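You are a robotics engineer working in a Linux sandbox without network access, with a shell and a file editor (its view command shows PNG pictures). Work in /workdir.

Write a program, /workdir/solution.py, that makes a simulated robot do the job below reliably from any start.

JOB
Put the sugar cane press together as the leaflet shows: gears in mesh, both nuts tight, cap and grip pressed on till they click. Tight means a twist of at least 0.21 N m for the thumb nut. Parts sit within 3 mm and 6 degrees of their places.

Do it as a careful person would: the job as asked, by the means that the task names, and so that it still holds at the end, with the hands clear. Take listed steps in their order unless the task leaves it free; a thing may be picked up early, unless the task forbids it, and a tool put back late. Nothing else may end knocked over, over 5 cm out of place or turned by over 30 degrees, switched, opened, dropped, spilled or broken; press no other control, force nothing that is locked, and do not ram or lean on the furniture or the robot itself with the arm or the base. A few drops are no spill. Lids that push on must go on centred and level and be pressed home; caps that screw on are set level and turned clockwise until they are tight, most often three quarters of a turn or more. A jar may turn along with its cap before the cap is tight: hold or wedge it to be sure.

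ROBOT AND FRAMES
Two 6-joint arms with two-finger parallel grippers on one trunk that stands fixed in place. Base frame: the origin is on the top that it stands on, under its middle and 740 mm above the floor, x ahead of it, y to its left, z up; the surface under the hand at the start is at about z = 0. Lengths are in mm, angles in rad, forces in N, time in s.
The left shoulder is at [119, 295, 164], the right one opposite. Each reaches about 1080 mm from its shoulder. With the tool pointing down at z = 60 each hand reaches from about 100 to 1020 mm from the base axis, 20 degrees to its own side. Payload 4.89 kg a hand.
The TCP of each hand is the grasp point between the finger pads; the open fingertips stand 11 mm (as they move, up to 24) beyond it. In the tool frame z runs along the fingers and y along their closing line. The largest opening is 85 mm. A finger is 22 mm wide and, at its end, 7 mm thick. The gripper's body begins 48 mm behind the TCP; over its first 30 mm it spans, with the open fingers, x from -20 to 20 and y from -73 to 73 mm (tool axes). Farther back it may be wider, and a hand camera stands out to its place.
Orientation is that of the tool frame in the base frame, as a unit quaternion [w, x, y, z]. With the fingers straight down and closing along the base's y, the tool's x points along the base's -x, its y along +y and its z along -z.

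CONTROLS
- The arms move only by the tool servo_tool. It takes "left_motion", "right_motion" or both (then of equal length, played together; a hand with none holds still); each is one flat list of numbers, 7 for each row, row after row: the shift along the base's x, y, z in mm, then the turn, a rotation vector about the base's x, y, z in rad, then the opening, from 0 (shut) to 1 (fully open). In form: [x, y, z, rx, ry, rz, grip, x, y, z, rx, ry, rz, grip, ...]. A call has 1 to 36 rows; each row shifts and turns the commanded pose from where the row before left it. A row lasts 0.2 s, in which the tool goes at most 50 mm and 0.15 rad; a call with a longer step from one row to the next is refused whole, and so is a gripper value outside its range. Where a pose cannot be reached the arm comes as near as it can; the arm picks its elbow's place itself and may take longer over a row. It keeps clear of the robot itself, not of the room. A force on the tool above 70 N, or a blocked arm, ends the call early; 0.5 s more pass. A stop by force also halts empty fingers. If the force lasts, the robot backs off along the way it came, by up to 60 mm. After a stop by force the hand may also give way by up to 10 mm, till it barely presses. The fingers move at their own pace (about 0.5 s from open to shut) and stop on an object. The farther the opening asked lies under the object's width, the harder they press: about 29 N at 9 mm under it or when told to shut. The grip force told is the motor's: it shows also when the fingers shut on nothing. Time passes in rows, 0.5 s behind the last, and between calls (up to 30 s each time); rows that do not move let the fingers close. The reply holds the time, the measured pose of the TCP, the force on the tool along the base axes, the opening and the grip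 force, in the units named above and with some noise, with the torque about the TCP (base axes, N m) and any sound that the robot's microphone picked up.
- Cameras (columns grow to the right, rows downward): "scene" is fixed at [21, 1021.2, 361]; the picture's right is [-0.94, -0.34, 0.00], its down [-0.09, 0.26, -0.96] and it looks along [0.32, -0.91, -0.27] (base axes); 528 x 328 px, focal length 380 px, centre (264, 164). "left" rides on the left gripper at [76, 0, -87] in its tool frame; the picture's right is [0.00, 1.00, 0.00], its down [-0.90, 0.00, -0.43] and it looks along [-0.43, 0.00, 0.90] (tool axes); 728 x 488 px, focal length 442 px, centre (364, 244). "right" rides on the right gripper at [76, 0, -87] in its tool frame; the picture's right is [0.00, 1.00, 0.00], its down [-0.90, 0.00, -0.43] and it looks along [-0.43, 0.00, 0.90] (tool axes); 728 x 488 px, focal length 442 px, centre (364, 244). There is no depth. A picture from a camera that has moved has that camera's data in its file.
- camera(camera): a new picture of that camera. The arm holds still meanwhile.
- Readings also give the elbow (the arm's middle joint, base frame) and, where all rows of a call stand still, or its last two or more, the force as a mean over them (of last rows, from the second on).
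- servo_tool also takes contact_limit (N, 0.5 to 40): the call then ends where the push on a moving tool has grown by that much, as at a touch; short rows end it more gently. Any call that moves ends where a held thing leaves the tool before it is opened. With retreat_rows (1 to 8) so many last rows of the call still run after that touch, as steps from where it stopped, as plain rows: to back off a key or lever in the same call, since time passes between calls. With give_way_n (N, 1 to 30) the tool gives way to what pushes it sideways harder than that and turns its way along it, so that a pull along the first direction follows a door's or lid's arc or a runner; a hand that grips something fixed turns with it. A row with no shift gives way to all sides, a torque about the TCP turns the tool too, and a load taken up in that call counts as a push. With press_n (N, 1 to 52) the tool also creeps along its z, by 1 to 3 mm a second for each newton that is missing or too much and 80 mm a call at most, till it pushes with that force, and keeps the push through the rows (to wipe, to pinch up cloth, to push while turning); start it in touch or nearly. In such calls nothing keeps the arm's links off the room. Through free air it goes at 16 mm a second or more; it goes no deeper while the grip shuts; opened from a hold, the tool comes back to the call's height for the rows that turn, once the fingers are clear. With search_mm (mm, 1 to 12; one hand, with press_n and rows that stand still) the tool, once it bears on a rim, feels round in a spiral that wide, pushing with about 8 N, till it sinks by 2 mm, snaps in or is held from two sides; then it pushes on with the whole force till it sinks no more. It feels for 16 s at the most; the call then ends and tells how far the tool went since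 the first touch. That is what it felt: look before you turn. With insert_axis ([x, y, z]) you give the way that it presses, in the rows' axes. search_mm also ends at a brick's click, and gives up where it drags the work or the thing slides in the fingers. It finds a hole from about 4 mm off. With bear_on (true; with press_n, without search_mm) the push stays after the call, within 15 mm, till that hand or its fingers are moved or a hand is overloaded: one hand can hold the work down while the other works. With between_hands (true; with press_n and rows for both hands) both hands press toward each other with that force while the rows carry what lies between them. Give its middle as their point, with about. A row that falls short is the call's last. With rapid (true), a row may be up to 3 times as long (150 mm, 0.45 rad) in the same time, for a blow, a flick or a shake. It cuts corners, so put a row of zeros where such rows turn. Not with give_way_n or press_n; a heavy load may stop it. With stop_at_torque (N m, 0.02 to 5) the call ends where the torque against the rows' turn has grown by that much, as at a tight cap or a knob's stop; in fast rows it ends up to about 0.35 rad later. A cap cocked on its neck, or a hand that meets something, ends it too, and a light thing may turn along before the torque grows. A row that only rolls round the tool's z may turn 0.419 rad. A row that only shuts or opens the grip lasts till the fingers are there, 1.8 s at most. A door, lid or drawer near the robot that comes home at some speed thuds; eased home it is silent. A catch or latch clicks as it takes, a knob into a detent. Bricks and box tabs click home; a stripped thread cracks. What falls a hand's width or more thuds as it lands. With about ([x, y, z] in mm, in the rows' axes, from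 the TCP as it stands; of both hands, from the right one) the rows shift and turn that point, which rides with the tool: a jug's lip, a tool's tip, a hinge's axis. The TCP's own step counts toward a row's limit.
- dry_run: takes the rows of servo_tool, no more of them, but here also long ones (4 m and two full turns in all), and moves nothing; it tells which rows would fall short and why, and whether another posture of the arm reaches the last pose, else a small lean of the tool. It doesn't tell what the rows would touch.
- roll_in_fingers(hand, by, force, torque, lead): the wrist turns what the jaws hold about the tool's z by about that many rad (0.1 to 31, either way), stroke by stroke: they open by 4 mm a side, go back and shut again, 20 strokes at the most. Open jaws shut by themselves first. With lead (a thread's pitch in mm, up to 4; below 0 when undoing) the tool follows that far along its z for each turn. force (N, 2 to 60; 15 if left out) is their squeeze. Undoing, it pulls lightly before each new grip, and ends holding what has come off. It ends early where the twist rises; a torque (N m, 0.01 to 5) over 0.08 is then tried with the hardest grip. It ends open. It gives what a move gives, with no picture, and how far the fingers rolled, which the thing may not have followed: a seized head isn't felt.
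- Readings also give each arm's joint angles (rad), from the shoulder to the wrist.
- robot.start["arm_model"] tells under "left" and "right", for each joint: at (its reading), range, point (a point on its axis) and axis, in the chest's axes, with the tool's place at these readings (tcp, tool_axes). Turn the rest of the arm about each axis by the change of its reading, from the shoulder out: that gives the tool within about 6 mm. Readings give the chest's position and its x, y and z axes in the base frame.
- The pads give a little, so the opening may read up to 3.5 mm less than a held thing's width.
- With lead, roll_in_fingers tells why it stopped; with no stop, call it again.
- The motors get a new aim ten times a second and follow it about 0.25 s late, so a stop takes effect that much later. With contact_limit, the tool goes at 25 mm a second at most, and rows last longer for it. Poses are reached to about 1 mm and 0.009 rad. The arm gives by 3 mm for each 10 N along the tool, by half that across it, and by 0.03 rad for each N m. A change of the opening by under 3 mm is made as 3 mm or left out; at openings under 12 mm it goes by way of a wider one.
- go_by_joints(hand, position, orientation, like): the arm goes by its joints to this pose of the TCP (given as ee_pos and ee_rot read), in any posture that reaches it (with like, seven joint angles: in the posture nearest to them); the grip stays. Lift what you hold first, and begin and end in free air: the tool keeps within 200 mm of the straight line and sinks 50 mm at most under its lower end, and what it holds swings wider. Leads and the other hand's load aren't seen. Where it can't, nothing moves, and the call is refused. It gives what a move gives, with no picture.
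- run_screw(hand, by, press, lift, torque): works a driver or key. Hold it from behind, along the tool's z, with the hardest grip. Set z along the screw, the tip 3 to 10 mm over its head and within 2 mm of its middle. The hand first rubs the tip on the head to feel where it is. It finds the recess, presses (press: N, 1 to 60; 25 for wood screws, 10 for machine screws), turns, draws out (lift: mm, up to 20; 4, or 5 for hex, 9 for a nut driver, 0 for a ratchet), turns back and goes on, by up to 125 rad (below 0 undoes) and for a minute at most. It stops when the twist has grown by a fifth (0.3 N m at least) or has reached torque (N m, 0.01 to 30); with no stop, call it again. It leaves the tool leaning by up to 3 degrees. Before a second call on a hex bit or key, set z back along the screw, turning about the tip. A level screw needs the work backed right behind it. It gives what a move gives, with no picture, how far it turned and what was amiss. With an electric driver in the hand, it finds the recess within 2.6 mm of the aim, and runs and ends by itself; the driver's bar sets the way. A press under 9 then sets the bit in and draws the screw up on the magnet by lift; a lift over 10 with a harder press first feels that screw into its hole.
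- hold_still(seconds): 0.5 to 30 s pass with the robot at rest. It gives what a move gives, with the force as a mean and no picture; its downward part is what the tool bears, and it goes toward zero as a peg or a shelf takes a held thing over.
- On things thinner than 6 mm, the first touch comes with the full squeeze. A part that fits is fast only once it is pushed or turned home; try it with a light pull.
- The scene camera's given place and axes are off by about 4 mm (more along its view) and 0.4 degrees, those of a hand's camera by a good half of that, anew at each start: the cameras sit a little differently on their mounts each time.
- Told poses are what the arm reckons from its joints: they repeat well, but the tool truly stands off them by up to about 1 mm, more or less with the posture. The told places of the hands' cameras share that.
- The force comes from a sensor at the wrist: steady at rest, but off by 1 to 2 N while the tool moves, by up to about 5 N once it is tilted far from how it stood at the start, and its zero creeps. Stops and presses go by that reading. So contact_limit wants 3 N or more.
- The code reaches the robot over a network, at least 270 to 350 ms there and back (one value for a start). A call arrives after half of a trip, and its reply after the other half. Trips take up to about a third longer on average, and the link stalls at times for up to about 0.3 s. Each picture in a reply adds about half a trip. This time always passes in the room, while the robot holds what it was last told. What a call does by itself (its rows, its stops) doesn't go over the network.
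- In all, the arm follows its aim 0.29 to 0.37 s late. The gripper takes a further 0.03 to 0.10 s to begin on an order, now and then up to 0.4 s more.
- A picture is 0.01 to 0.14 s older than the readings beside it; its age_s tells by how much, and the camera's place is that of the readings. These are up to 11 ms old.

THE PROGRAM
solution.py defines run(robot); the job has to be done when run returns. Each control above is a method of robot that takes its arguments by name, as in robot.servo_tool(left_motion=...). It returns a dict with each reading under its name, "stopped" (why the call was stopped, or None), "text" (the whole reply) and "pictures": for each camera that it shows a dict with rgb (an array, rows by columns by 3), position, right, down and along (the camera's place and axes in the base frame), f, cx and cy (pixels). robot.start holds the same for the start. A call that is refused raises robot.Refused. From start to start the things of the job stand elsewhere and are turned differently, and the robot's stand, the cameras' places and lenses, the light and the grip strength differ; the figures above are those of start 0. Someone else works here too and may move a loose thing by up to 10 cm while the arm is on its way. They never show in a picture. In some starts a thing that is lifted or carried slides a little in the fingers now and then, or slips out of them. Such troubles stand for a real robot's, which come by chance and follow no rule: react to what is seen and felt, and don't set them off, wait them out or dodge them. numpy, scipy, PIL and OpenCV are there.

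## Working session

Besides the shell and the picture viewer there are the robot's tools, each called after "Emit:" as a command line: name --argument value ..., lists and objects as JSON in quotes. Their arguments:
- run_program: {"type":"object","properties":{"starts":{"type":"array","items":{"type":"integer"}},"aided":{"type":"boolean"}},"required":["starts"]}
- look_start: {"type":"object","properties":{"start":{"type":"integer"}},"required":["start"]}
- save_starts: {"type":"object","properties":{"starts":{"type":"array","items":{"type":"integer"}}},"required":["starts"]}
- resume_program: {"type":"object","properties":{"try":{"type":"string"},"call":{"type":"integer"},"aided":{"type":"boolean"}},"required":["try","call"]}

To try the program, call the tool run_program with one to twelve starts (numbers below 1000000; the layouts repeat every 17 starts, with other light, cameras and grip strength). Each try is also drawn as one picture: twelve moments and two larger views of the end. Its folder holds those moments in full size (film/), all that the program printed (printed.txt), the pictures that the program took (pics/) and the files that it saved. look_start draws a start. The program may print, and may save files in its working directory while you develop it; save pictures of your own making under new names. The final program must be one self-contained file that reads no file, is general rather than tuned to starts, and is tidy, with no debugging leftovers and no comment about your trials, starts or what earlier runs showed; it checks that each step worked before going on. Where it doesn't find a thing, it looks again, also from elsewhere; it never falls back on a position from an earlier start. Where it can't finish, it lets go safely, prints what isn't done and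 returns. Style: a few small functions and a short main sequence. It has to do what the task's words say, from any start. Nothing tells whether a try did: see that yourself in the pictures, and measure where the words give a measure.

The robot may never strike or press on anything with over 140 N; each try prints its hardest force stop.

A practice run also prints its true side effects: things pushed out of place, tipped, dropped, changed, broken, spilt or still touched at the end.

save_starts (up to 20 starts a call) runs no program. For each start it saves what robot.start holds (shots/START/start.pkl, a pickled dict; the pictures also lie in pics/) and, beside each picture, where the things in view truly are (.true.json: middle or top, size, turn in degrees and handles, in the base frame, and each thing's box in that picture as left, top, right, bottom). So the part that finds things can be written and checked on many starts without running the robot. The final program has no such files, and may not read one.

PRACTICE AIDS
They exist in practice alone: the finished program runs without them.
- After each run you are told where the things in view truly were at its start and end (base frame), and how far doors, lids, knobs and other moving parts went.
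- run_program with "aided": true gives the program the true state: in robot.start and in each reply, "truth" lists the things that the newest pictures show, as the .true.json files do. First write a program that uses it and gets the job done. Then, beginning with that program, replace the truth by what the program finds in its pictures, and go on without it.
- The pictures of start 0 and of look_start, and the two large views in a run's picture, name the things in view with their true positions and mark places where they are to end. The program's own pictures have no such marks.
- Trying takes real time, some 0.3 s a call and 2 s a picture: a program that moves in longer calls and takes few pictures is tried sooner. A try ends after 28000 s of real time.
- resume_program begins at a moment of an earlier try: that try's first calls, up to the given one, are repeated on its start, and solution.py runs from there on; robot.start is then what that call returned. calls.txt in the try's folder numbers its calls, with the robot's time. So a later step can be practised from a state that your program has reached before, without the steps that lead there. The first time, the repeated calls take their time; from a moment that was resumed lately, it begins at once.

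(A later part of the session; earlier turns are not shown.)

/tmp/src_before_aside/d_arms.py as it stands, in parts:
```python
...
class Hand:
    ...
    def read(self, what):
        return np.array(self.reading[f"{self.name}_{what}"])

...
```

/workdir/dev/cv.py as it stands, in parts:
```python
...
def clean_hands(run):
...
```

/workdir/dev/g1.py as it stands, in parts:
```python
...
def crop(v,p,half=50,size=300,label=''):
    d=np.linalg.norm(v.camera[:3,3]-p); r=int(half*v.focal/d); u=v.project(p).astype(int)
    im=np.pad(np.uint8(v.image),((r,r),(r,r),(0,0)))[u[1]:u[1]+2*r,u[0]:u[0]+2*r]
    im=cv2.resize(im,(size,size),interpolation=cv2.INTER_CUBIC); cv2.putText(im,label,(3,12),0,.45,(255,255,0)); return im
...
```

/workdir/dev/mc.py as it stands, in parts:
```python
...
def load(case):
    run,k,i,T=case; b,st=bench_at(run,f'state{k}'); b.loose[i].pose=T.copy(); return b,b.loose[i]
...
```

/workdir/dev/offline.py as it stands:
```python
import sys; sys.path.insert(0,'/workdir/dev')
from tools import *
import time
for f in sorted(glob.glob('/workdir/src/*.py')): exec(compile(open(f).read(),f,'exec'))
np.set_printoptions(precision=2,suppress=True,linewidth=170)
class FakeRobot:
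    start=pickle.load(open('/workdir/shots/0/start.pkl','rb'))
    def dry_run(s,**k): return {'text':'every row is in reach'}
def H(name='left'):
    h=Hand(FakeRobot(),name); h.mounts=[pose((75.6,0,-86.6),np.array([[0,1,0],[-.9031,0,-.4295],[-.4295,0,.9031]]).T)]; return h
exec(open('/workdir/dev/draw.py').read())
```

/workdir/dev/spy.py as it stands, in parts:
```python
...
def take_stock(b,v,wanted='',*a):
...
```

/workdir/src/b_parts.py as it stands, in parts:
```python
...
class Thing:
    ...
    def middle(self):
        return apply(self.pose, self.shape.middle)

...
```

Emit:
run_program --starts '[55,56,57,58,59,60,61,62]'

```text
start 55: the program ran to its end; ended at 1946 s after 920 calls; force stops 0; side effects: none; picture: runs/037_start55/film.png
truly, at the start (base frame, mm): juice pan middle [230.0, -415.0, 8.0], turned -28.0 degrees; side roller middle [260.0, 384.0, 23.0], turned 75.0 degrees; drive roller middle [477.0, -98.0, 67.0], turned -49.0 degrees; side roller middle [521.0, 35.0, 58.0], turned -79.0 degrees; spacer tube middle [393.0, 284.0, 52.0], turned -95.0 degrees; washer middle [402.0, 393.0, 18.0], turned -95.0 degrees; spacer tube middle [389.0, 224.0, 52.0], turned -95.0 degrees; top plate middle [470.0, -316.0, 5.0], turned 105.0 degrees; bronze bushing middle [565.0, -193.0, 7.0], turned -173.0 degrees; gear wheel middle [500.0, 526.0, 7.0], turned -79.0 degrees; bronze bushing middle [510.0, -30.0, 7.0], turned 72.0 degrees; gear wheel middle [291.0, 299.0, 7.0], turned 180.0 degrees; bronze bushing middle [348.0, -227.0, 7.0], turned 42.0 degrees; gear wheel middle [134.0, 249.0, 7.0], turned -31.0 degrees; press crank middle [259.0, -292.0, 20.0], turned -178.0 degrees; thumb nut middle [486.0, 152.0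, 7.0], turned 169.0 degrees
truly, at the end (base frame, mm): juice pan middle [364.0, 0.0, 38.0], turned -90.0 degrees; side roller middle [380.0, -48.0, 90.0], turned -135.0 degrees; drive roller middle [380.0, 0.0, 99.0], turned -29.0 degrees; side roller middle [380.0, 48.0, 90.0], turned -76.0 degrees; spacer tube middle [381.0, -118.0, 74.0], turned -139.0 degrees; spacer tube middle [380.0, 118.0, 74.0], turned -80.0 degrees; washer middle [380.0, 118.0, 130.0], turned -126.0 degrees; top plate middle [380.0, 0.0, 124.0], turned -90.0 degrees; gear wheel middle [380.0, 48.0, 140.0], turned 165.0 degrees; gear wheel middle [380.0, -48.0, 140.0], turned 106.0 degrees; gear wheel middle [380.0, 1.0, 140.0], turned -89.0 degrees; press crank middle [380.0, -51.0, 168.0], turned -89.0 degrees; thumb nut middle [380.0, 118.0, 138.0], turned 104.0 degrees; thumb nut middle [380.0, -118.0, 138.0], turned -69.0 degrees; crank grip middle [381.0, -105.0, 188.0], turned 179.0 degrees; shaft cap middle [380.0, 0.0, 166.0], turned 92.0 degrees
The press is put together.

start 56: the program ran to its end; ended at 4514 s after 2479 calls; force stops 0; side effects: none; picture: runs/037_start56/film.png
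truly, at the start (base frame, mm): juice pan middle [329.0, -405.0, 8.0], turned -79.0 degrees; side roller middle [268.0, 274.0, 58.0], turned -87.0 degrees; drive roller middle [579.0, 253.0, 67.0], turned 62.0 degrees; side roller middle [545.0, -19.0, 58.0], turned 150.0 degrees; spacer tube middle [363.0, 180.0, 52.0], turned -101.0 degrees; washer middle [384.0, 288.0, 18.0], turned -101.0 degrees; spacer tube middle [351.0, 121.0, 52.0], turned -101.0 degrees; washer middle [375.0, 239.0, 18.0], turned -101.0 degrees; top plate middle [582.0, -509.0, 5.0], turned 61.0 degrees; bronze bushing middle [448.0, -71.0, 7.0], turned -113.0 degrees; gear wheel middle [235.0, 365.0, 7.0], turned 159.0 degrees; bronze bushing middle [306.0, 38.0, 7.0], turned -99.0 degrees; bronze bushing middle [555.0, -225.0, 7.0], turned 20.0 degrees; gear wheel middle [611.0, 155.0, 7.0], turned 137.0 degrees; press crank middle [292.0, -207.0, 20.0], turned 83.0 degrees; thumb nut middle [235.0, -101.0, 7.0], turned -169.0 degrees
truly, at the end (base frame, mm): juice pan middle [364.0, -99.0, 38.0], turned -91.0 degrees; side roller middle [380.0, -148.0, 90.0], turned -136.0 degrees; drive roller middle [380.0, -100.0, 99.0], turned 46.0 degrees; side roller middle [380.0, -52.0, 90.0], turned 164.0 degrees; spacer tube middle [380.0, 18.0, 74.0], turned -72.0 degrees; top plate middle [380.0, -100.0, 124.0], turned 90.0 degrees; gear wheel middle [380.0, -149.0, 140.0], turned 105.0 degrees; gear wheel middle [380.0, -52.0, 140.0], turned 105.0 degrees; thumb nut middle [380.0, 18.0, 138.0], turned 169.0 degrees; shaft cap middle [101.0, -189.0, 8.0], turned -49.0 degrees
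Trying again: the drive roller has slipped out of the fingers.
Trying again: the bushing has slipped out of the fingers.
Trying again: the bushing does not lie as it seemed to.
Trying again: the gear has slipped out of the fingers.
Trying again: no gear was found.
Trying again: no gear was found.
Trying again: no gear was found.
Trying again: no gear was found.
Trying again: no gear was found.
Trying again: no gear was found.
Trying again: no gear was found.
Trying again: no gear was found.
Trying again: no gear was found.
Trying again: no gear was found.
Trying again: no gear was found.
Trying again: no gear was found.
Trying again: no gear was found.
Trying again: no gear was found.
Trying again: no gear was found.
Trying again: no gear was found.
Trying again: no gear was found.
Trying again: no gear was found.
Trying again: no gear was found.
Trying again: no gear was found.
Trying again: no gear was found.
Trying again: no gear was found.
Trying again: no gear was found.
Trying again: no gear was found.
Trying again: no gear was found.
Trying again: no gear was found.
Not done (Trouble('no gear was found')). Still to be put in: gear, crank, cap, grip.

start 57: the program ran to its end; ended at 2163 s after 1031 calls; force stops 0; side effects: none; picture: runs/037_start57/film.png
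truly, at the start (base frame, mm): juice pan middle [388.0, -390.0, 8.0], turned -84.0 degrees; side roller middle [528.0, -76.0, 58.0], turned -87.0 degrees; drive roller middle [579.0, 313.0, 67.0], turned 100.0 degrees; side roller middle [539.0, 6.0, 58.0], turned -19.0 degrees; spacer tube middle [390.0, 239.0, 52.0], turned -96.0 degrees; washer middle [401.0, 348.0, 18.0], turned -96.0 degrees; spacer tube middle [384.0, 179.0, 52.0], turned -96.0 degrees; washer middle [396.0, 299.0, 18.0], turned -96.0 degrees; top plate middle [578.0, -412.0, 5.0], turned 62.0 degrees; bronze bushing middle [272.0, 28.0, 7.0], turned 151.0 degrees; gear wheel middle [276.0, 443.0, 7.0], turned 51.0 degrees; gear wheel middle [287.0, 329.0, 7.0], turned 176.0 degrees; bronze bushing middle [163.0, -29.0, 7.0], turned -163.0 degrees; gear wheel middle [298.0, 100.0, 7.0], turned 86.0 degrees; press crank middle [270.0, -60.0, 20.0], turned 20.0 degrees; thumb nut middle [165.0, 97.0, 7.0], turned -27.0 degrees
truly, at the end (base frame, mm): juice pan middle [363.0, -50.0, 38.0], turned -91.0 degrees; side roller middle [380.0, -2.0, 90.0], turned -75.0 degrees; drive roller middle [380.0, -50.0, 99.0], turned 90.0 degrees; side roller middle [380.0, -98.0, 90.0], turned -134.0 degrees; spacer tube middle [380.0, 68.0, 74.0], turned -66.0 degrees; washer middle [380.0, 68.0, 130.0], turned -127.0 degrees; top plate middle [380.0, -50.0, 124.0], turned 90.0 degrees; gear wheel middle [380.0, -49.0, 140.0], turned -89.0 degrees; gear wheel middle [380.0, -98.0, 140.0], turned 105.0 degrees; gear wheel middle [379.0, -2.0, 140.0], turned -135.0 degrees; press crank middle [380.0, -101.0, 168.0], turned -90.0 degrees; thumb nut middle [380.0, 68.0, 138.0], turned -41.0 degrees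; crank grip middle [380.0, -155.0, 188.0], turned 71.0 degrees; shaft cap middle [380.0, -50.0, 166.0], turned -52.0 degrees; roller holder middle [500.0, 270.0, 10.0], turned -90.0 degrees
Trying again: the side roller has slipped out of the fingers.
The press is put together.

start 58: the program ran to its end; ended at 3295 s after 1732 calls; force stops 0; side effects: none; picture: runs/037_start58/film.png
truly, at the start (base frame, mm): juice pan middle [413.0, -364.0, 8.0], turned -84.0 degrees; side roller middle [701.0, 268.0, 58.0], turned -55.0 degrees; drive roller middle [155.0, 62.0, 67.0], turned -51.0 degrees; side roller middle [601.0, 307.0, 58.0], turned -116.0 degrees; spacer tube middle [403.0, 239.0, 52.0], turned -77.0 degrees; washer middle [377.0, 346.0, 18.0], turned -77.0 degrees; spacer tube middle [417.0, 181.0, 52.0], turned -77.0 degrees; washer middle [389.0, 297.0, 18.0], turned -77.0 degrees; top plate middle [526.0, -332.0, 5.0], turned -87.0 degrees; bronze bushing middle [545.0, -5.0, 7.0], turned 150.0 degrees; gear wheel middle [434.0, 487.0, 7.0], turned -35.0 degrees; bronze bushing middle [212.0, -149.0, 7.0], turned -66.0 degrees; gear wheel middle [229.0, 344.0, 7.0], turned -49.0 degrees; bronze bushing middle [501.0, -160.0, 7.0], turned 178.0 degrees; gear wheel middle [493.0, 96.0, 7.0], turned 171.0 degrees; press crank middle [270.0, -51.0, 20.0], turned 129.0 degrees
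truly, at the end (base frame, mm): juice pan middle [363.0, -50.0, 38.0], turned -90.0 degrees; side roller middle [380.0, -98.0, 90.0], turned 164.0 degrees; drive roller middle [380.0, -50.0, 99.0], turned -30.0 degrees; side roller middle [380.0, -2.0, 90.0], turned -136.0 degrees; spacer tube middle [380.0, -168.0, 74.0], turned -119.0 degrees; spacer tube middle [380.0, 68.0, 74.0], turned -82.0 degrees; top plate middle [380.0, -50.0, 124.0], turned 90.0 degrees; gear wheel middle [380.0, -98.0, 140.0], turned -75.0 degrees; gear wheel middle [380.0, -49.0, 140.0], turned -149.0 degrees; gear wheel middle [380.0, -2.0, 140.0], turned 165.0 degrees; press crank middle [380.0, -101.0, 168.0], turned -89.0 degrees; thumb nut middle [380.0, 68.0, 138.0], turned 91.0 degrees; crank grip middle [381.0, -155.0, 188.0], turned -15.0 degrees; shaft cap middle [380.0, -50.0, 166.0], turned -130.0 degrees; roller holder middle [500.0, 270.0, 10.0], turned -90.0 degrees; parts board middle [397.0, 263.0, 13.0], turned -77.0 degrees
Trying again: the plate does not lie as it seemed to.
Trying again: the gear has slipped out of the fingers.
Trying again: the grip has slipped out of the fingers.
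Trying again: the grip does not sit right in the fingers.
Trying again: the grip does not sit right in the fingers.
Trying again: the grip does not sit right in the fingers.
Trying again: the grip does not sit right in the fingers.
Trying again: the grip does not sit right in the fingers.
The press is put together.

start 59: the program ran to its end; ended at 2599 s after 1346 calls; force stops 0; side effects: none; picture: runs/037_start59/film.png
truly, at the start (base frame, mm): juice pan middle [110.0, -181.0, 8.0], turned -68.0 degrees; side roller middle [299.0, 398.0, 58.0], turned -20.0 degrees; drive roller middle [580.0, 201.0, 23.0], turned -159.0 degrees; side roller middle [527.0, 103.0, 58.0], turned 148.0 degrees; spacer tube middle [395.0, 381.0, 52.0], turned -83.0 degrees; spacer tube middle [403.0, 321.0, 52.0], turned -83.0 degrees; top plate middle [576.0, -332.0, 5.0], turned -87.0 degrees; bronze bushing middle [457.0, 32.0, 7.0], turned -164.0 degrees; gear wheel middle [288.0, 204.0, 7.0], turned 107.0 degrees; bronze bushing middle [342.0, -240.0, 7.0], turned -52.0 degrees; bronze bushing middle [312.0, 53.0, 7.0], turned 84.0 degrees; gear wheel middle [282.0, 290.0, 7.0], turned 94.0 degrees; press crank middle [413.0, -342.0, 20.0], turned -97.0 degrees; thumb nut middle [219.0, 89.0, 7.0], turned -92.0 degrees; thumb nut middle [354.0, -180.0, 7.0], turned -49.0 degrees; crank grip middle [188.0, -363.0, 13.0], turned -83.0 degrees
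truly, at the end (base frame, mm): juice pan middle [364.0, 50.0, 38.0], turned -90.0 degrees; side roller middle [380.0, 2.0, 90.0], turned -134.0 degrees; drive roller middle [380.0, 50.0, 99.0], turned 30.0 degrees; side roller middle [380.0, 98.0, 90.0], turned 106.0 degrees; spacer tube middle [380.0, -68.0, 74.0], turned -144.0 degrees; spacer tube middle [381.0, 168.0, 74.0], turned -80.0 degrees; top plate middle [380.0, 50.0, 124.0], turned 90.0 degrees; gear wheel middle [380.0, 98.0, 140.0], turned 105.0 degrees; gear wheel middle [380.0, 50.0, 140.0], turned -89.0 degrees; gear wheel middle [380.0, 2.0, 140.0], turned 45.0 degrees; press crank middle [380.0, -1.0, 168.0], turned -90.0 degrees; thumb nut middle [380.0, 168.0, 138.0], turned -91.0 degrees; thumb nut middle [380.0, -68.0, 138.0], turned -61.0 degrees; crank grip middle [380.0, -55.0, 188.0], turned -179.0 degrees; shaft cap middle [380.0, 50.0, 166.0], turned -99.0 degrees; roller holder middle [533.0, 404.0, 10.0], turned -65.0 degrees
Trying again: the drive roller does not lie as it seemed to.
Trying again: the gear has slipped out of the fingers.
Trying again: the grip has slipped out of the fingers.
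Trying again: the grip has slipped out of the fingers.
The press is put together.

start 60: the program ran to its end; ended at 2280 s after 1128 calls; force stops 0; side effects: none; picture: runs/037_start60/film.png
truly, at the start (base frame, mm): juice pan middle [352.0, -270.0, 8.0], turned -87.0 degrees; drive roller middle [439.0, 157.0, 67.0], turned -94.0 degrees; side roller middle [485.0, 315.0, 58.0], turned 109.0 degrees; spacer tube middle [311.0, 297.0, 52.0], turned -88.0 degrees; washer middle [306.0, 407.0, 18.0], turned -88.0 degrees; spacer tube middle [313.0, 237.0, 52.0], turned -88.0 degrees; washer middle [308.0, 357.0, 18.0], turned -88.0 degrees; top plate middle [448.0, -232.0, 5.0], turned 88.0 degrees; bronze bushing middle [191.0, 143.0, 7.0], turned -119.0 degrees; gear wheel middle [219.0, 423.0, 7.0], turned -10.0 degrees; bronze bushing middle [119.0, -108.0, 7.0], turned -1.0 degrees; gear wheel middle [176.0, 293.0, 7.0], turned 167.0 degrees; bronze bushing middle [131.0, 93.0, 7.0], turned 26.0 degrees; gear wheel middle [405.0, 57.0, 7.0], turned -173.0 degrees; press crank middle [227.0, -462.0, 20.0], turned -83.0 degrees; thumb nut middle [357.0, -35.0, 7.0], turned -32.0 degrees
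truly, at the end (base frame, mm): juice pan middle [263.0, 0.0, 38.0], turned -90.0 degrees; side roller middle [280.0, -48.0, 90.0], turned 164.0 degrees; drive roller middle [280.0, 0.0, 99.0], turned -149.0 degrees; side roller middle [280.0, 48.0, 90.0], turned 46.0 degrees; washer middle [280.0, 118.0, 130.0], turned -88.0 degrees; top plate middle [281.0, 0.0, 124.0], turned 90.0 degrees; gear wheel middle [280.0, 0.0, 140.0], turned -90.0 degrees; gear wheel middle [280.0, -47.0, 140.0], turned 164.0 degrees; gear wheel middle [281.0, 48.0, 140.0], turned 165.0 degrees; press crank middle [280.0, -52.0, 168.0], turned -90.0 degrees; thumb nut middle [280.0, 118.0, 138.0], turned -125.0 degrees; crank grip middle [281.0, -106.0, 188.0], turned 129.0 degrees; shaft cap middle [280.0, 0.0, 166.0], turned -50.0 degrees; roller holder middle [400.0, 320.0, 10.0], turned -90.0 degrees
Trying again: the nut does not lie as it seemed to.
Not done (Trouble('the crank does not stay in line with the base')). Still to be put in: nothing.

start 61: the program ran to its end; ended at 3622 s after 1969 calls; force stops 0; side effects: none; picture: runs/037_start61/film.png
truly, at the start (base frame, mm): juice pan middle [165.0, -247.0, 8.0], turned 97.0 degrees; side roller middle [323.0, 320.0, 58.0], turned -160.0 degrees; drive roller middle [493.0, 44.0, 67.0], turned -84.0 degrees; side roller middle [559.0, 265.0, 58.0], turned -37.0 degrees; spacer tube middle [323.0, 470.0, 52.0], turned -83.0 degrees; spacer tube middle [330.0, 410.0, 52.0], turned -83.0 degrees; top plate middle [475.0, -146.0, 5.0], turned -68.0 degrees; bronze bushing middle [226.0, 399.0, 7.0], turned -178.0 degrees; gear wheel middle [465.0, 663.0, 7.0], turned -50.0 degrees; bronze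 bushing middle [346.0, -104.0, 7.0], turned -98.0 degrees; gear wheel middle [240.0, 320.0, 7.0], turned 177.0 degrees; bronze bushing middle [247.0, 221.0, 7.0], turned 62.0 degrees; gear wheel middle [451.0, 305.0, 7.0], turned -7.0 degrees; press crank middle [519.0, 159.0, 20.0], turned 0.0 degrees; thumb nut middle [485.0, 237.0, 7.0], turned -145.0 degrees; thumb nut middle [304.0, 111.0, 7.0], turned -13.0 degrees
truly, at the end (base frame, mm): juice pan middle [364.0, 150.0, 38.0], turned -90.0 degrees; side roller middle [380.0, 198.0, 90.0], turned -174.0 degrees; drive roller middle [375.0, 150.0, 100.0], turned -100.0 degrees; side roller middle [380.0, 102.0, 90.0], turned -127.0 degrees; spacer tube middle [380.0, 268.0, 74.0], turned -113.0 degrees; spacer tube middle [381.0, 32.0, 74.0], turned -142.0 degrees; top plate middle [371.0, 150.0, 144.0], turned 88.0 degrees; gear wheel middle [465.0, 663.0, 7.0], turned -50.0 degrees; bronze bushing middle [346.0, -104.0, 7.0], turned -98.0 degrees; gear wheel middle [451.0, 305.0, 7.0], turned -7.0 degrees; press crank middle [519.0, 159.0, 20.0], turned 0.0 degrees; thumb nut middle [485.0, 237.0, 7.0], turned -145.0 degrees; thumb nut middle [304.0, 111.0, 7.0], turned -13.0 degrees; crank grip middle [635.0, -193.0, 13.0], turned 133.0 degrees; roller holder middle [500.0, 470.0, 10.0], turned -90.0 degrees; parts board middle [320.0, 495.0, 13.0], turned -83.0 degrees
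Trying again: the plate has slipped out of the fingers.
Trying again: there was no room to take the plate.
Trying again: there was no room to take the plate.
Trying again: there was no room to take the plate.
Trying again: there was no room to take the plate.
Trying again: there was no room to take the plate.
Trying again: there was no room to take the plate.
Trying again: there was no room to take the plate.
Trying again: there was no room to take the plate.
Trying again: there was no room to take the plate.
Trying again: there was no room to take the plate.
Trying again: there was no room to take the plate.
Trying again: there was no room to take the plate.
Trying again: there was no room to take the plate.
Trying again: there was no room to take the plate.
Trying again: there was no room to take the plate.
Trying again: there was no room to take the plate.
Trying again: there was no room to take the plate.
Trying again: there was no room to take the plate.
Trying again: there was no room to take the plate.
Trying again: there was no room to take the plate.
Trying again: there was no room to take the plate.
Trying again: there was no room to take the plate.
Trying again: there was no room to take the plate.
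Trying again: there was no room to take the plate.
Trying again: there was no room to take the plate.
Not done (Trouble('there was no room to take the plate')). Still to be put in: plate, bushing, bushing, bushing, washer, washer, nut, nut, gear, gear, gear, crank, cap, grip.

start 62: the program ran to its end; ended at 1917 s after 1004 calls; force stops 0; side effects: none; picture: runs/037_start62/film.png
truly, at the start (base frame, mm): juice pan middle [404.0, -254.0, 8.0], turned -94.0 degrees; side roller middle [562.0, 456.0, 58.0], turned 177.0 degrees; drive roller middle [590.0, 361.0, 67.0], turned 112.0 degrees; side roller middle [229.0, 131.0, 58.0], turned 85.0 degrees; spacer tube middle [326.0, 333.0, 52.0], turned -92.0 degrees; washer middle [329.0, 443.0, 18.0], turned -92.0 degrees; spacer tube middle [324.0, 273.0, 52.0], turned -92.0 degrees; washer middle [328.0, 393.0, 18.0], turned -92.0 degrees; top plate middle [504.0, -248.0, 5.0], turned -88.0 degrees; bronze bushing middle [503.0, 106.0, 7.0], turned -169.0 degrees; gear wheel middle [218.0, 440.0, 7.0], turned -57.0 degrees; bronze bushing middle [410.0, -106.0, 7.0], turned 114.0 degrees; gear wheel middle [417.0, 200.0, 7.0], turned -80.0 degrees; thumb nut middle [446.0, 5.0, 7.0], turned 172.0 degrees; thumb nut middle [502.0, -9.0, 7.0], turned -118.0 degrees; crank grip middle [464.0, -435.0, 13.0], turned -16.0 degrees
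truly, at the end (base frame, mm): juice pan middle [314.0, 51.0, 38.0], turned -90.0 degrees; side roller middle [330.0, 2.0, 90.0], turned 46.0 degrees; drive roller middle [330.0, 50.0, 99.0], turned 31.0 degrees; side roller middle [330.0, 98.0, 90.0], turned 104.0 degrees; spacer tube middle [331.0, -68.0, 74.0], turned -153.0 degrees; spacer tube middle [330.0, 168.0, 74.0], turned -78.0 degrees; washer middle [330.0, 168.0, 130.0], turned -93.0 degrees; top plate middle [330.0, 50.0, 124.0], turned -90.0 degrees; gear wheel middle [330.0, 50.0, 140.0], turned -150.0 degrees; gear wheel middle [330.0, 98.0, 140.0], turned -15.0 degrees; gear wheel middle [330.0, 3.0, 140.0], turned -74.0 degrees; press crank middle [330.0, -2.0, 168.0], turned -90.0 degrees; thumb nut middle [330.0, 168.0, 138.0], turned -110.0 degrees; crank grip middle [330.0, -55.0, 188.0], turned -151.0 degrees; shaft cap middle [330.0, 50.0, 166.0], turned -55.0 degrees; roller holder middle [450.0, 370.0, 10.0], turned -90.0 degrees
The press is put together.
```

```bash
cd /workdir; ls runs/037_start56/film runs/037_start61/film; python3 - <<'EOF'
from PIL import Image
W=Image.new('RGB',(1280,800))
for i,s in enumerate((56,61)): W.paste(Image.open(f'runs/037_start{s}/film.png').crop((0,600,1280,1000)),(0,400*i))
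W.save('pics/m.png')
EOF
```

```text
runs/037_start56/film:
00_0s.png
01_81s.png
02_191s.png
03_375s.png
04_746s.png
05_1049s.png
06_1478s.png
07_1901s.png
08_2600s.png
09_3577s.png
10_3966s.png
11_4514s.png

runs/037_start61/film:
00_0s.png
01_53s.png
02_187s.png
03_304s.png
04_481s.png
05_919s.png
06_1159s.png
07_1588s.png
08_1986s.png
09_2451s.png
10_3349s.png
11_3622s.png
```

View /workdir/pics/m.png

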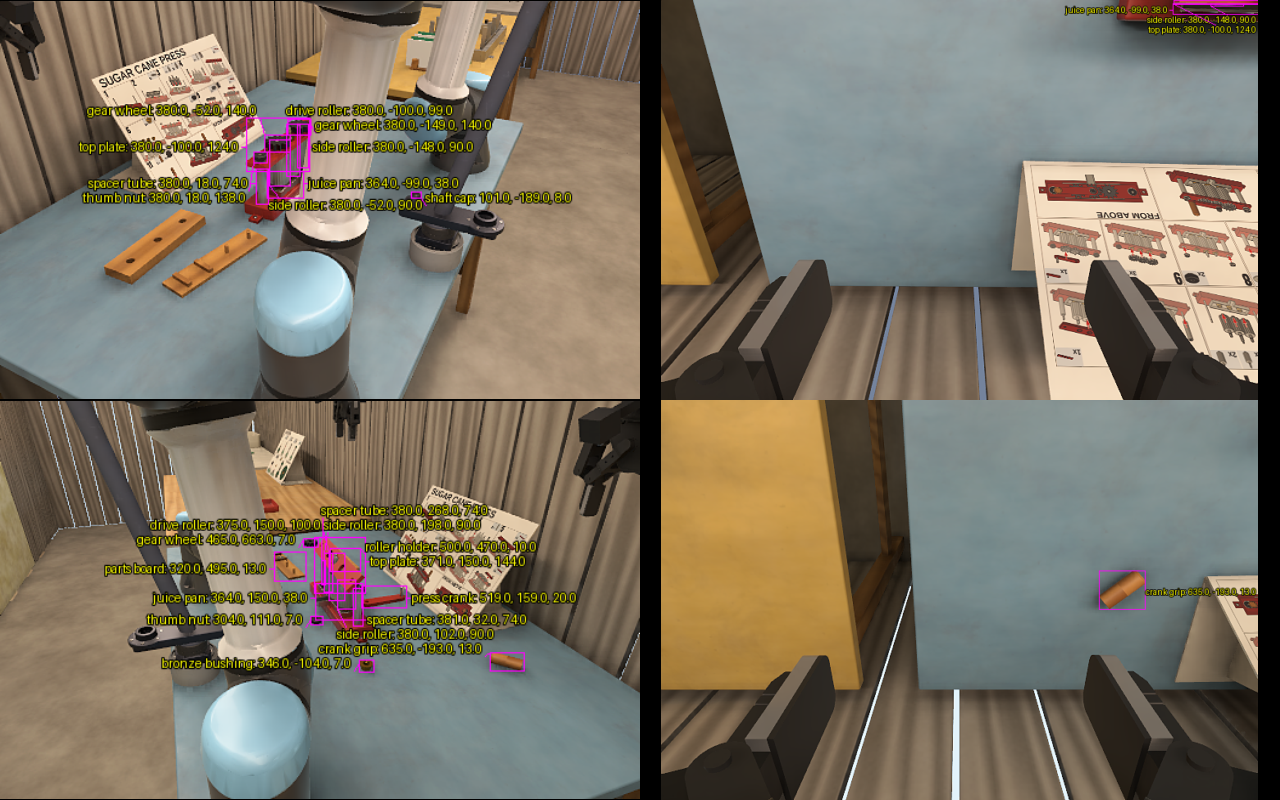

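```bash
cd /workdir && cat > dev/seq.py <<'EOF'
import glob,json,numpy as np,sys
run,a,b=sys.argv[1],int(sys.argv[2]),int(sys.argv[3])
fs=sorted(glob.glob(f'/workdir/runs/{run}/pics/*.json'),key=lambda f:int(f.split('/')[-1].split('_')[0]))
for f in fs:
    n=int(f.split('/')[-1].split('_')[0])
    if a<=n<=b:
        j=json.load(open(f)); p=np.array(j['position']); print(f.split('/')[-1][:-5][:-3],*p.round().astype(int),end=' | ')
print()
EOF
python3 dev/seq.py 037_start61 330 520; python3 dev/seq.py 037_start56 980 1290
```

```text
335_l 428 90 254 | 338_l 331 59 265 | 349_ri 403 -170 137 | 352_ri 446 -76 136 | 362_l 413 82 321 | 366_l 311 119 322 | 369_l 351 220 322 | 372_l 450 178 321 | 376_l 404 329 500 | 379_l 253 290 500 | 382_l 310 299 343 | 386_l 281 69 343 | 389_l 253 60 500 | 392_l 404 59 500 | 395_l 558 100 500 | 398_l 556 378 500 | 404_ri 403 -330 500 | 407_ri 254 -290 500 | 410_ri 312 -300 343 | 413_ri 282 -70 343 | 417_ri 253 -60 500 | 420_ri 403 -60 499 | 423_ri 558 -99 500 | 426_ri 557 -380 500 | 432_l 405 81 322 | 435_l 304 118 322 | 438_l 344 219 321 | 441_l 444 175 322 | 445_l 404 370 500 | 448_l 253 330 500 | 451_l 312 340 343 | 455_l 281 109 343 | 458_l 254 100 500 | 461_l 403 99 501 | 464_l 557 139 500 | 467_l 556 420 500 | 473_ri 403 -369 500 | 476_ri 253 -330 500 | 479_ri 312 -340 343 | 482_ri 281 -110 343 | 485_ri 254 -100 500 | 488_ri 404 -100 499 | 492_ri 557 -139 500 | 495_ri 557 -421 501 | 500_l 404 82 322 | 504_l 302 119 322 | 507_l 343 220 321 | 510_l 442 176 321 | 514_l 404 290 500 | 517_l 252 249 500 | 520_l 311 260 344 | 
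982_ri 326 -164 273 | 996_ri 357 -291 271 | 999_ri 305 -202 272 | 1009_l 415 15 274 | 1012_l 316 -14 274 | 1017_l 572 90 139 | 1020_l 545 191 140 | 1029_l 363 22 271 | 1041_l 444 -10 269 | 1044_l 343 14 269 | 1054_ri 337 -85 272 | 1057_ri 314 -186 274 | 1062_ri 116 -166 140 | 1065_ri 175 -125 139 | 1078_ri 450 -175 321 | 1081_ri 350 -218 321 | 1084_ri 310 -117 322 | 1088_ri 412 -80 321 | 1094_l 404 330 501 | 1097_l 254 290 500 | 1100_l 310 300 344 | 1103_l 282 70 342 | 1106_l 254 60 501 | 1109_l 404 60 501 | 1112_l 543 99 500 | 1115_l 543 380 500 | 1121_ri 404 -330 501 | 1124_ri 253 -290 499 | 1127_ri 312 -300 343 | 1130_ri 280 -69 343 | 1133_ri 253 -60 500 | 1136_ri 404 -60 500 | 1139_ri 543 -99 500 | 1142_ri 543 -380 500 | 1153_l 338 -224 268 | 1156_l 374 -135 303 | 1161_l 276 312 151 | 1164_l 222 359 169 | 1170_l 369 -138 300 | 1188_l 391 -114 294 | 1191_l 366 -140 299 | 1195_l 404 330 500 | 1198_l 254 289 500 | 1201_l 311 300 343 | 1204_l 282 69 343 | 1207_l 254 61 500 | 1210_l 405 60 500 | 1213_l 543 100 500 | 1216_l 544 379 500 | 1223_ri 404 -330 501 | 1226_ri 254 -290 500 | 1229_ri 310 -300 343 | 1232_ri 281 -70 343 | 1235_ri 255 -60 500 | 1238_ri 403 -60 500 | 1241_ri 543 -99 500 | 1244_ri 543 -379 500 | 1250_l 404 370 501 | 1253_l 253 330 500 | 1256_l 312 340 342 | 1259_l 282 110 343 | 1262_l 253 100 500 | 1265_l 404 99 500 | 1268_l 544 140 500 | 1271_l 543 420 500 | 1277_ri 403 -370 501 | 1280_ri 253 -330 499 | 1283_ri 310 -339 343 | 1286_ri 281 -109 344 | 1289_ri 253 -100 500 | 
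```

```bash
cd /workdir && cat > dev/mont.py <<'EOF'
import glob,sys
from PIL import Image,ImageDraw
run,cols,ns=sys.argv[1],int(sys.argv[2]),sys.argv[3:]
w=1456//cols; h=w*488//728; W=Image.new('RGB',(w*cols,h*((len(ns)+cols-1)//cols)))
for i,n in enumerate(ns):
    im=Image.open(glob.glob(f'/workdir/runs/{run}/pics/{int(n):03d}_*.png')[0]).convert('RGB').resize((w,h)); ImageDraw.Draw(im).text((3,3),n,fill='yellow'); W.paste(im,(w*(i%cols),h*(i//cols)))
W.save('/workdir/pics/m.png')
EOF
python3 dev/mont.py 037_start61 2 362 366 369 372; cp pics/m.png pics/m61.png; python3 dev/mont.py 037_start56 3 1065 1078 1081 1084 1088 1121 1124 1127 1130 1133 1136 1139
```

```text
(no output)
```

View /workdir/pics/m.png

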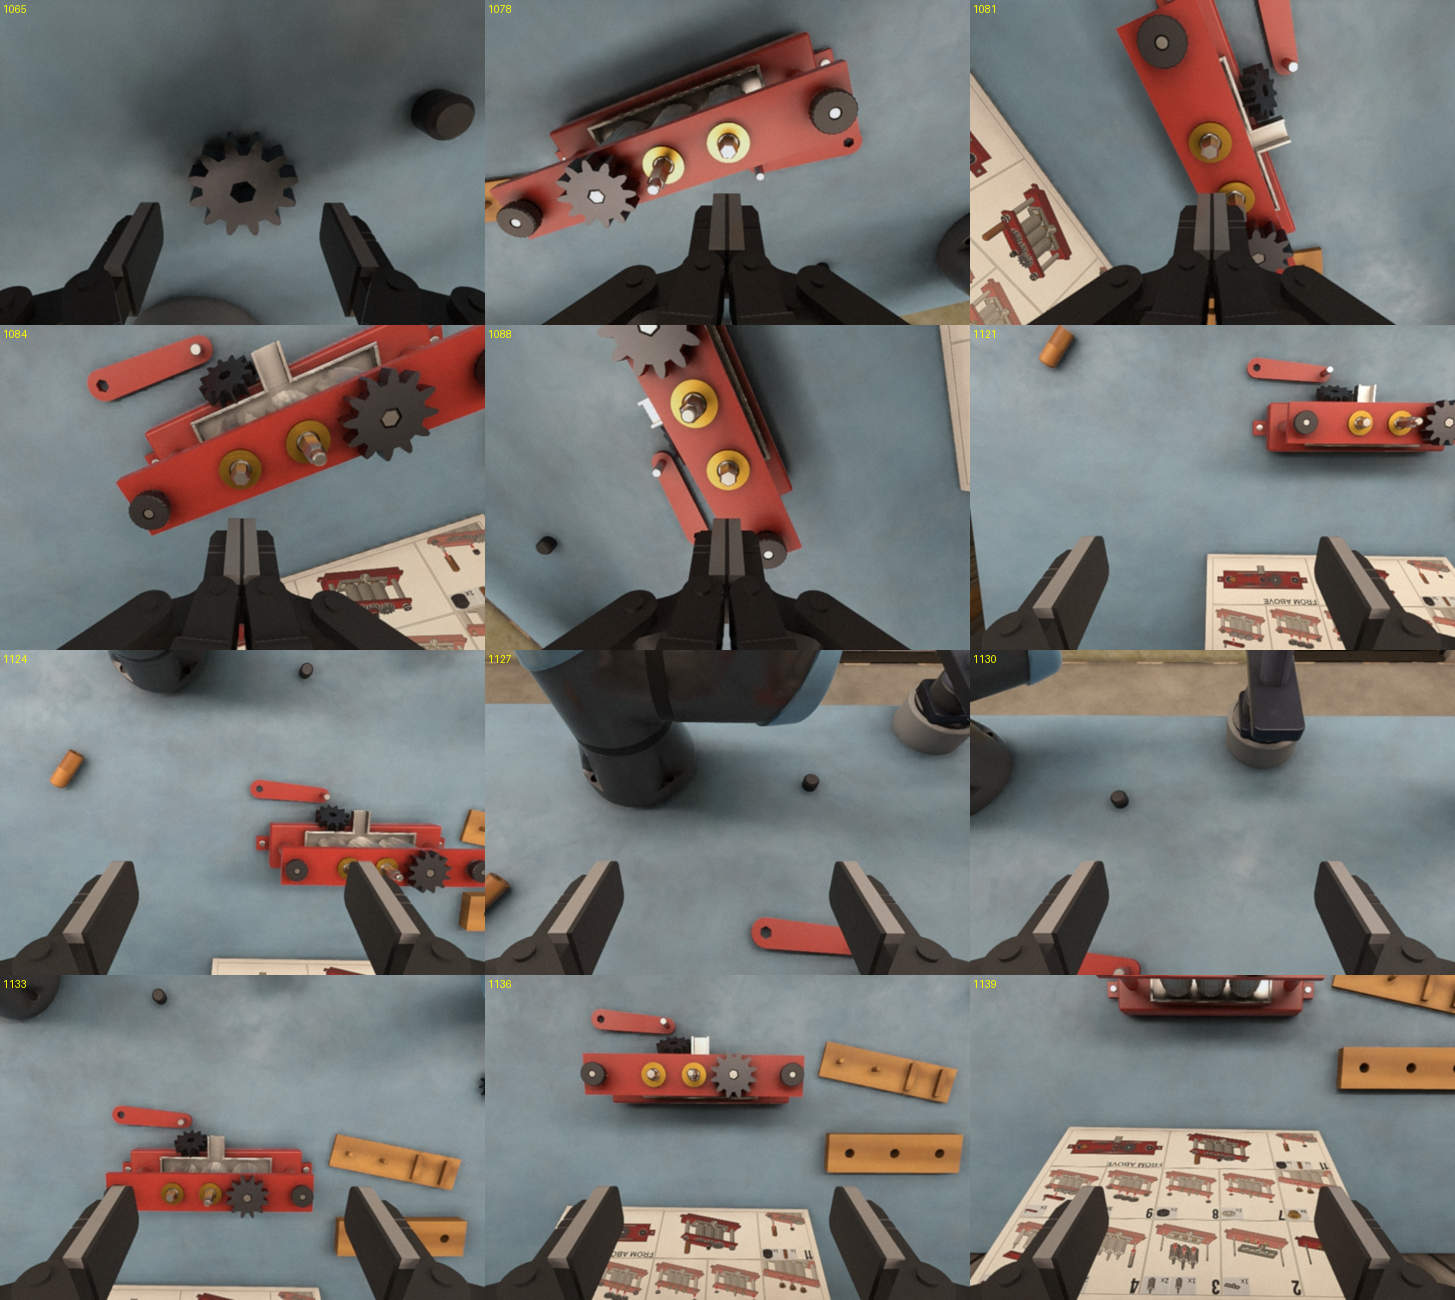

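View /workdir/pics/m61.png

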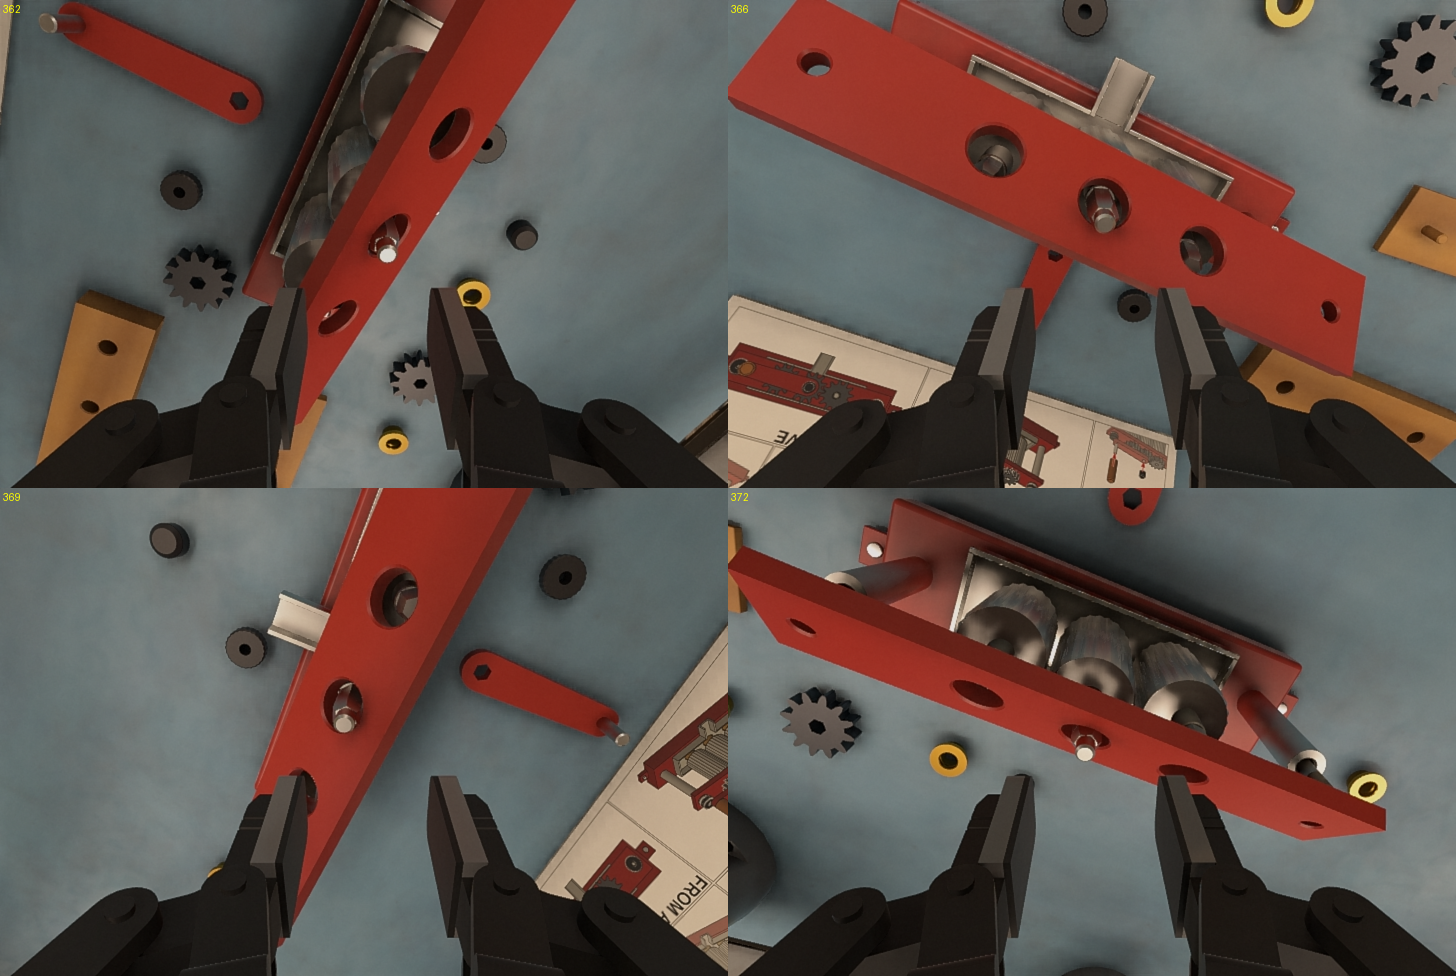

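```bash
cd /workdir && python3 dev/seq.py 037_start60 1100 1300; sed -n '/def save_state/,$p' dev/spy.py | cut -c1-260; cat > dev/mk.py <<'EOF'
"""bench after a slip in a clean run -> pickle"""
exec(open('/workdir/dev/cv.py').read())
run,k=sys.argv[1],int(sys.argv[2]); hs,b,V=clean_hands(run); b.take_stock(V[2:])
pickle.dump(dict(hands=[(h.correction,h.mount,h.base,1.0) for h in b.hands],**{g:[(t.kind,t.pose) for t in getattr(b,g)] for g in('fixed','built','loose')}),open(f'/workdir/dev/b_{run}.pkl','wb'))
print(run,[(t.kind,t.middle.round()) for t in b.loose])
EOF
python3 dev/mk.py 037_start56 0 & python3 dev/mk.py 037_start61 0; wait; grep -n camera runs/037_start61/calls.txt | sed -n '60,75p' | tr '\n' ' '
```

```text
1111_ri 314 -174 319 | 1114_ri 216 -144 318 | 1119_ri 424 -229 194 | 1122_ri 338 -176 193 | 1131_ri 217 -143 346 | 1146_ri 316 -174 351 | 1149_ri 216 -143 352 | 1159_ri 314 -174 350 | 1162_ri 215 -144 349 | 1171_ri 314 -174 350 | 1174_ri 216 -145 349 | 1183_ri 314 -175 350 | 1186_ri 215 -144 350 | 
def save_state(bench,k):
    st=dict(k=k,n=ROBOT.n,**{g:[(t.kind,t.pose) for t in getattr(bench,g)] for g in('fixed','built','loose')},hands=[(h.correction,h.mount,h.base,h.grip) for h in bench.hands])
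    pickle.dump(ROBOT.pics,open('pics.pkl','wb')); pickle.dump(st,open(f'state{k}.pkl','wb')); print(f'== state {k} at call {ROBOT.n} t={ROBOT.last["time_s"]}')
def load_state(bench,st):
    for g in('fixed','built','loose'): setattr(bench,g,[Thing(*t) for t in st[g]])
    for h,(c,m,b,g) in zip(bench.hands,st['hands']): h.correction,h.mounts,h.base,h.grip=c,[m]*10,b,g
    ROBOT.n=st['n']

def brief(t):
    if not t: return ''
    if 'changed by as much as was asked' in t: return 'touch'
    return t[:400]
037_start56 [('plate', array([ 581., -509.,    5.])), ('holder', array([501., 219.,  10.])), ('rack', array([368., 204.,   8.])), ('pan', array([ 328., -405.,    7.])), ('crank', array([ 292., -207.,   20.])), ('side roller', array([269., 274.,  58.])), ('drive roller', array([580., 253.,  67.])), ('side roller', array([545., -20.,  58.])), ('gear', array([109., -91.,   7.])), ('gear', array([236., 365.,   7.])), ('gear', array([612., 154.,   7.])), ('washer', array([386., 287.,  18.])), ('washer', array([376., 238.,  18.])), ('spacer', array([352., 121.,  52.])), ('spacer', array([364., 180.,  52.])), ('grip', array([ 256., -572.,   12.])), ('bushing', array([306.,  39.,   7.])), ('bushing', array([448., -71.,   7.])), ('bushing', array([ 554., -225.,    7.])), ('cap', array([ 100., -188.,    8.])), ('nut', array([ 235., -100.,    7.])), ('nut', array([232., 211.,   7.]))]
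037_start61 [('plate', array([ 474., -146.,    5.])), ('holder', array([500., 469.,  10.])), ('rack', array([320., 494.,   8.])), ('pan', array([ 165., -247.,    7.])), ('crank', array([519., 159.,  20.])), ('side roller', array([323., 321.,  58.])), ('drive roller', array([493.,  44.,  67.])), ('side roller', array([559., 264.,  58.])), ('gear', array([451., 305.,   7.])), ('gear', array([465., 662.,   7.])), ('gear', array([240., 319.,   7.])), ('washer', array([316., 529.,  18.])), ('washer', array([311., 578.,  18.])), ('spacer', array([330., 409.,  52.])), ('spacer', array([323., 469.,  52.])), ('grip', array([ 635., -193.,   12.])), ('bushing', array([226., 398.,   7.])), ('bushing', array([246., 220.,   7.])), ('bushing', array([ 345., -105.,    7.])), ('cap', array([238., 159.,   8.])), ('nut', array([485., 237.,   7.])), ('nut', array([304., 110.,   7.]))]
325:325 631.5 s camera 328:328 636.5 s camera 331:331 641.4 s camera 335:335 650.0 s camera 338:338 653.4 s camera 341:341 657.3 s camera 344:344 661.1 s camera 347:347 664.9 s camera 350:350 668.3 s camera 353:353 671.7 s camera 356:356 675.7 s camera 362:362 683.5 s camera 365:365 686.9 s camera 368:368 690.6 s camera 371:371 694.4 s camera 374:374 698.2 s camera 
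```

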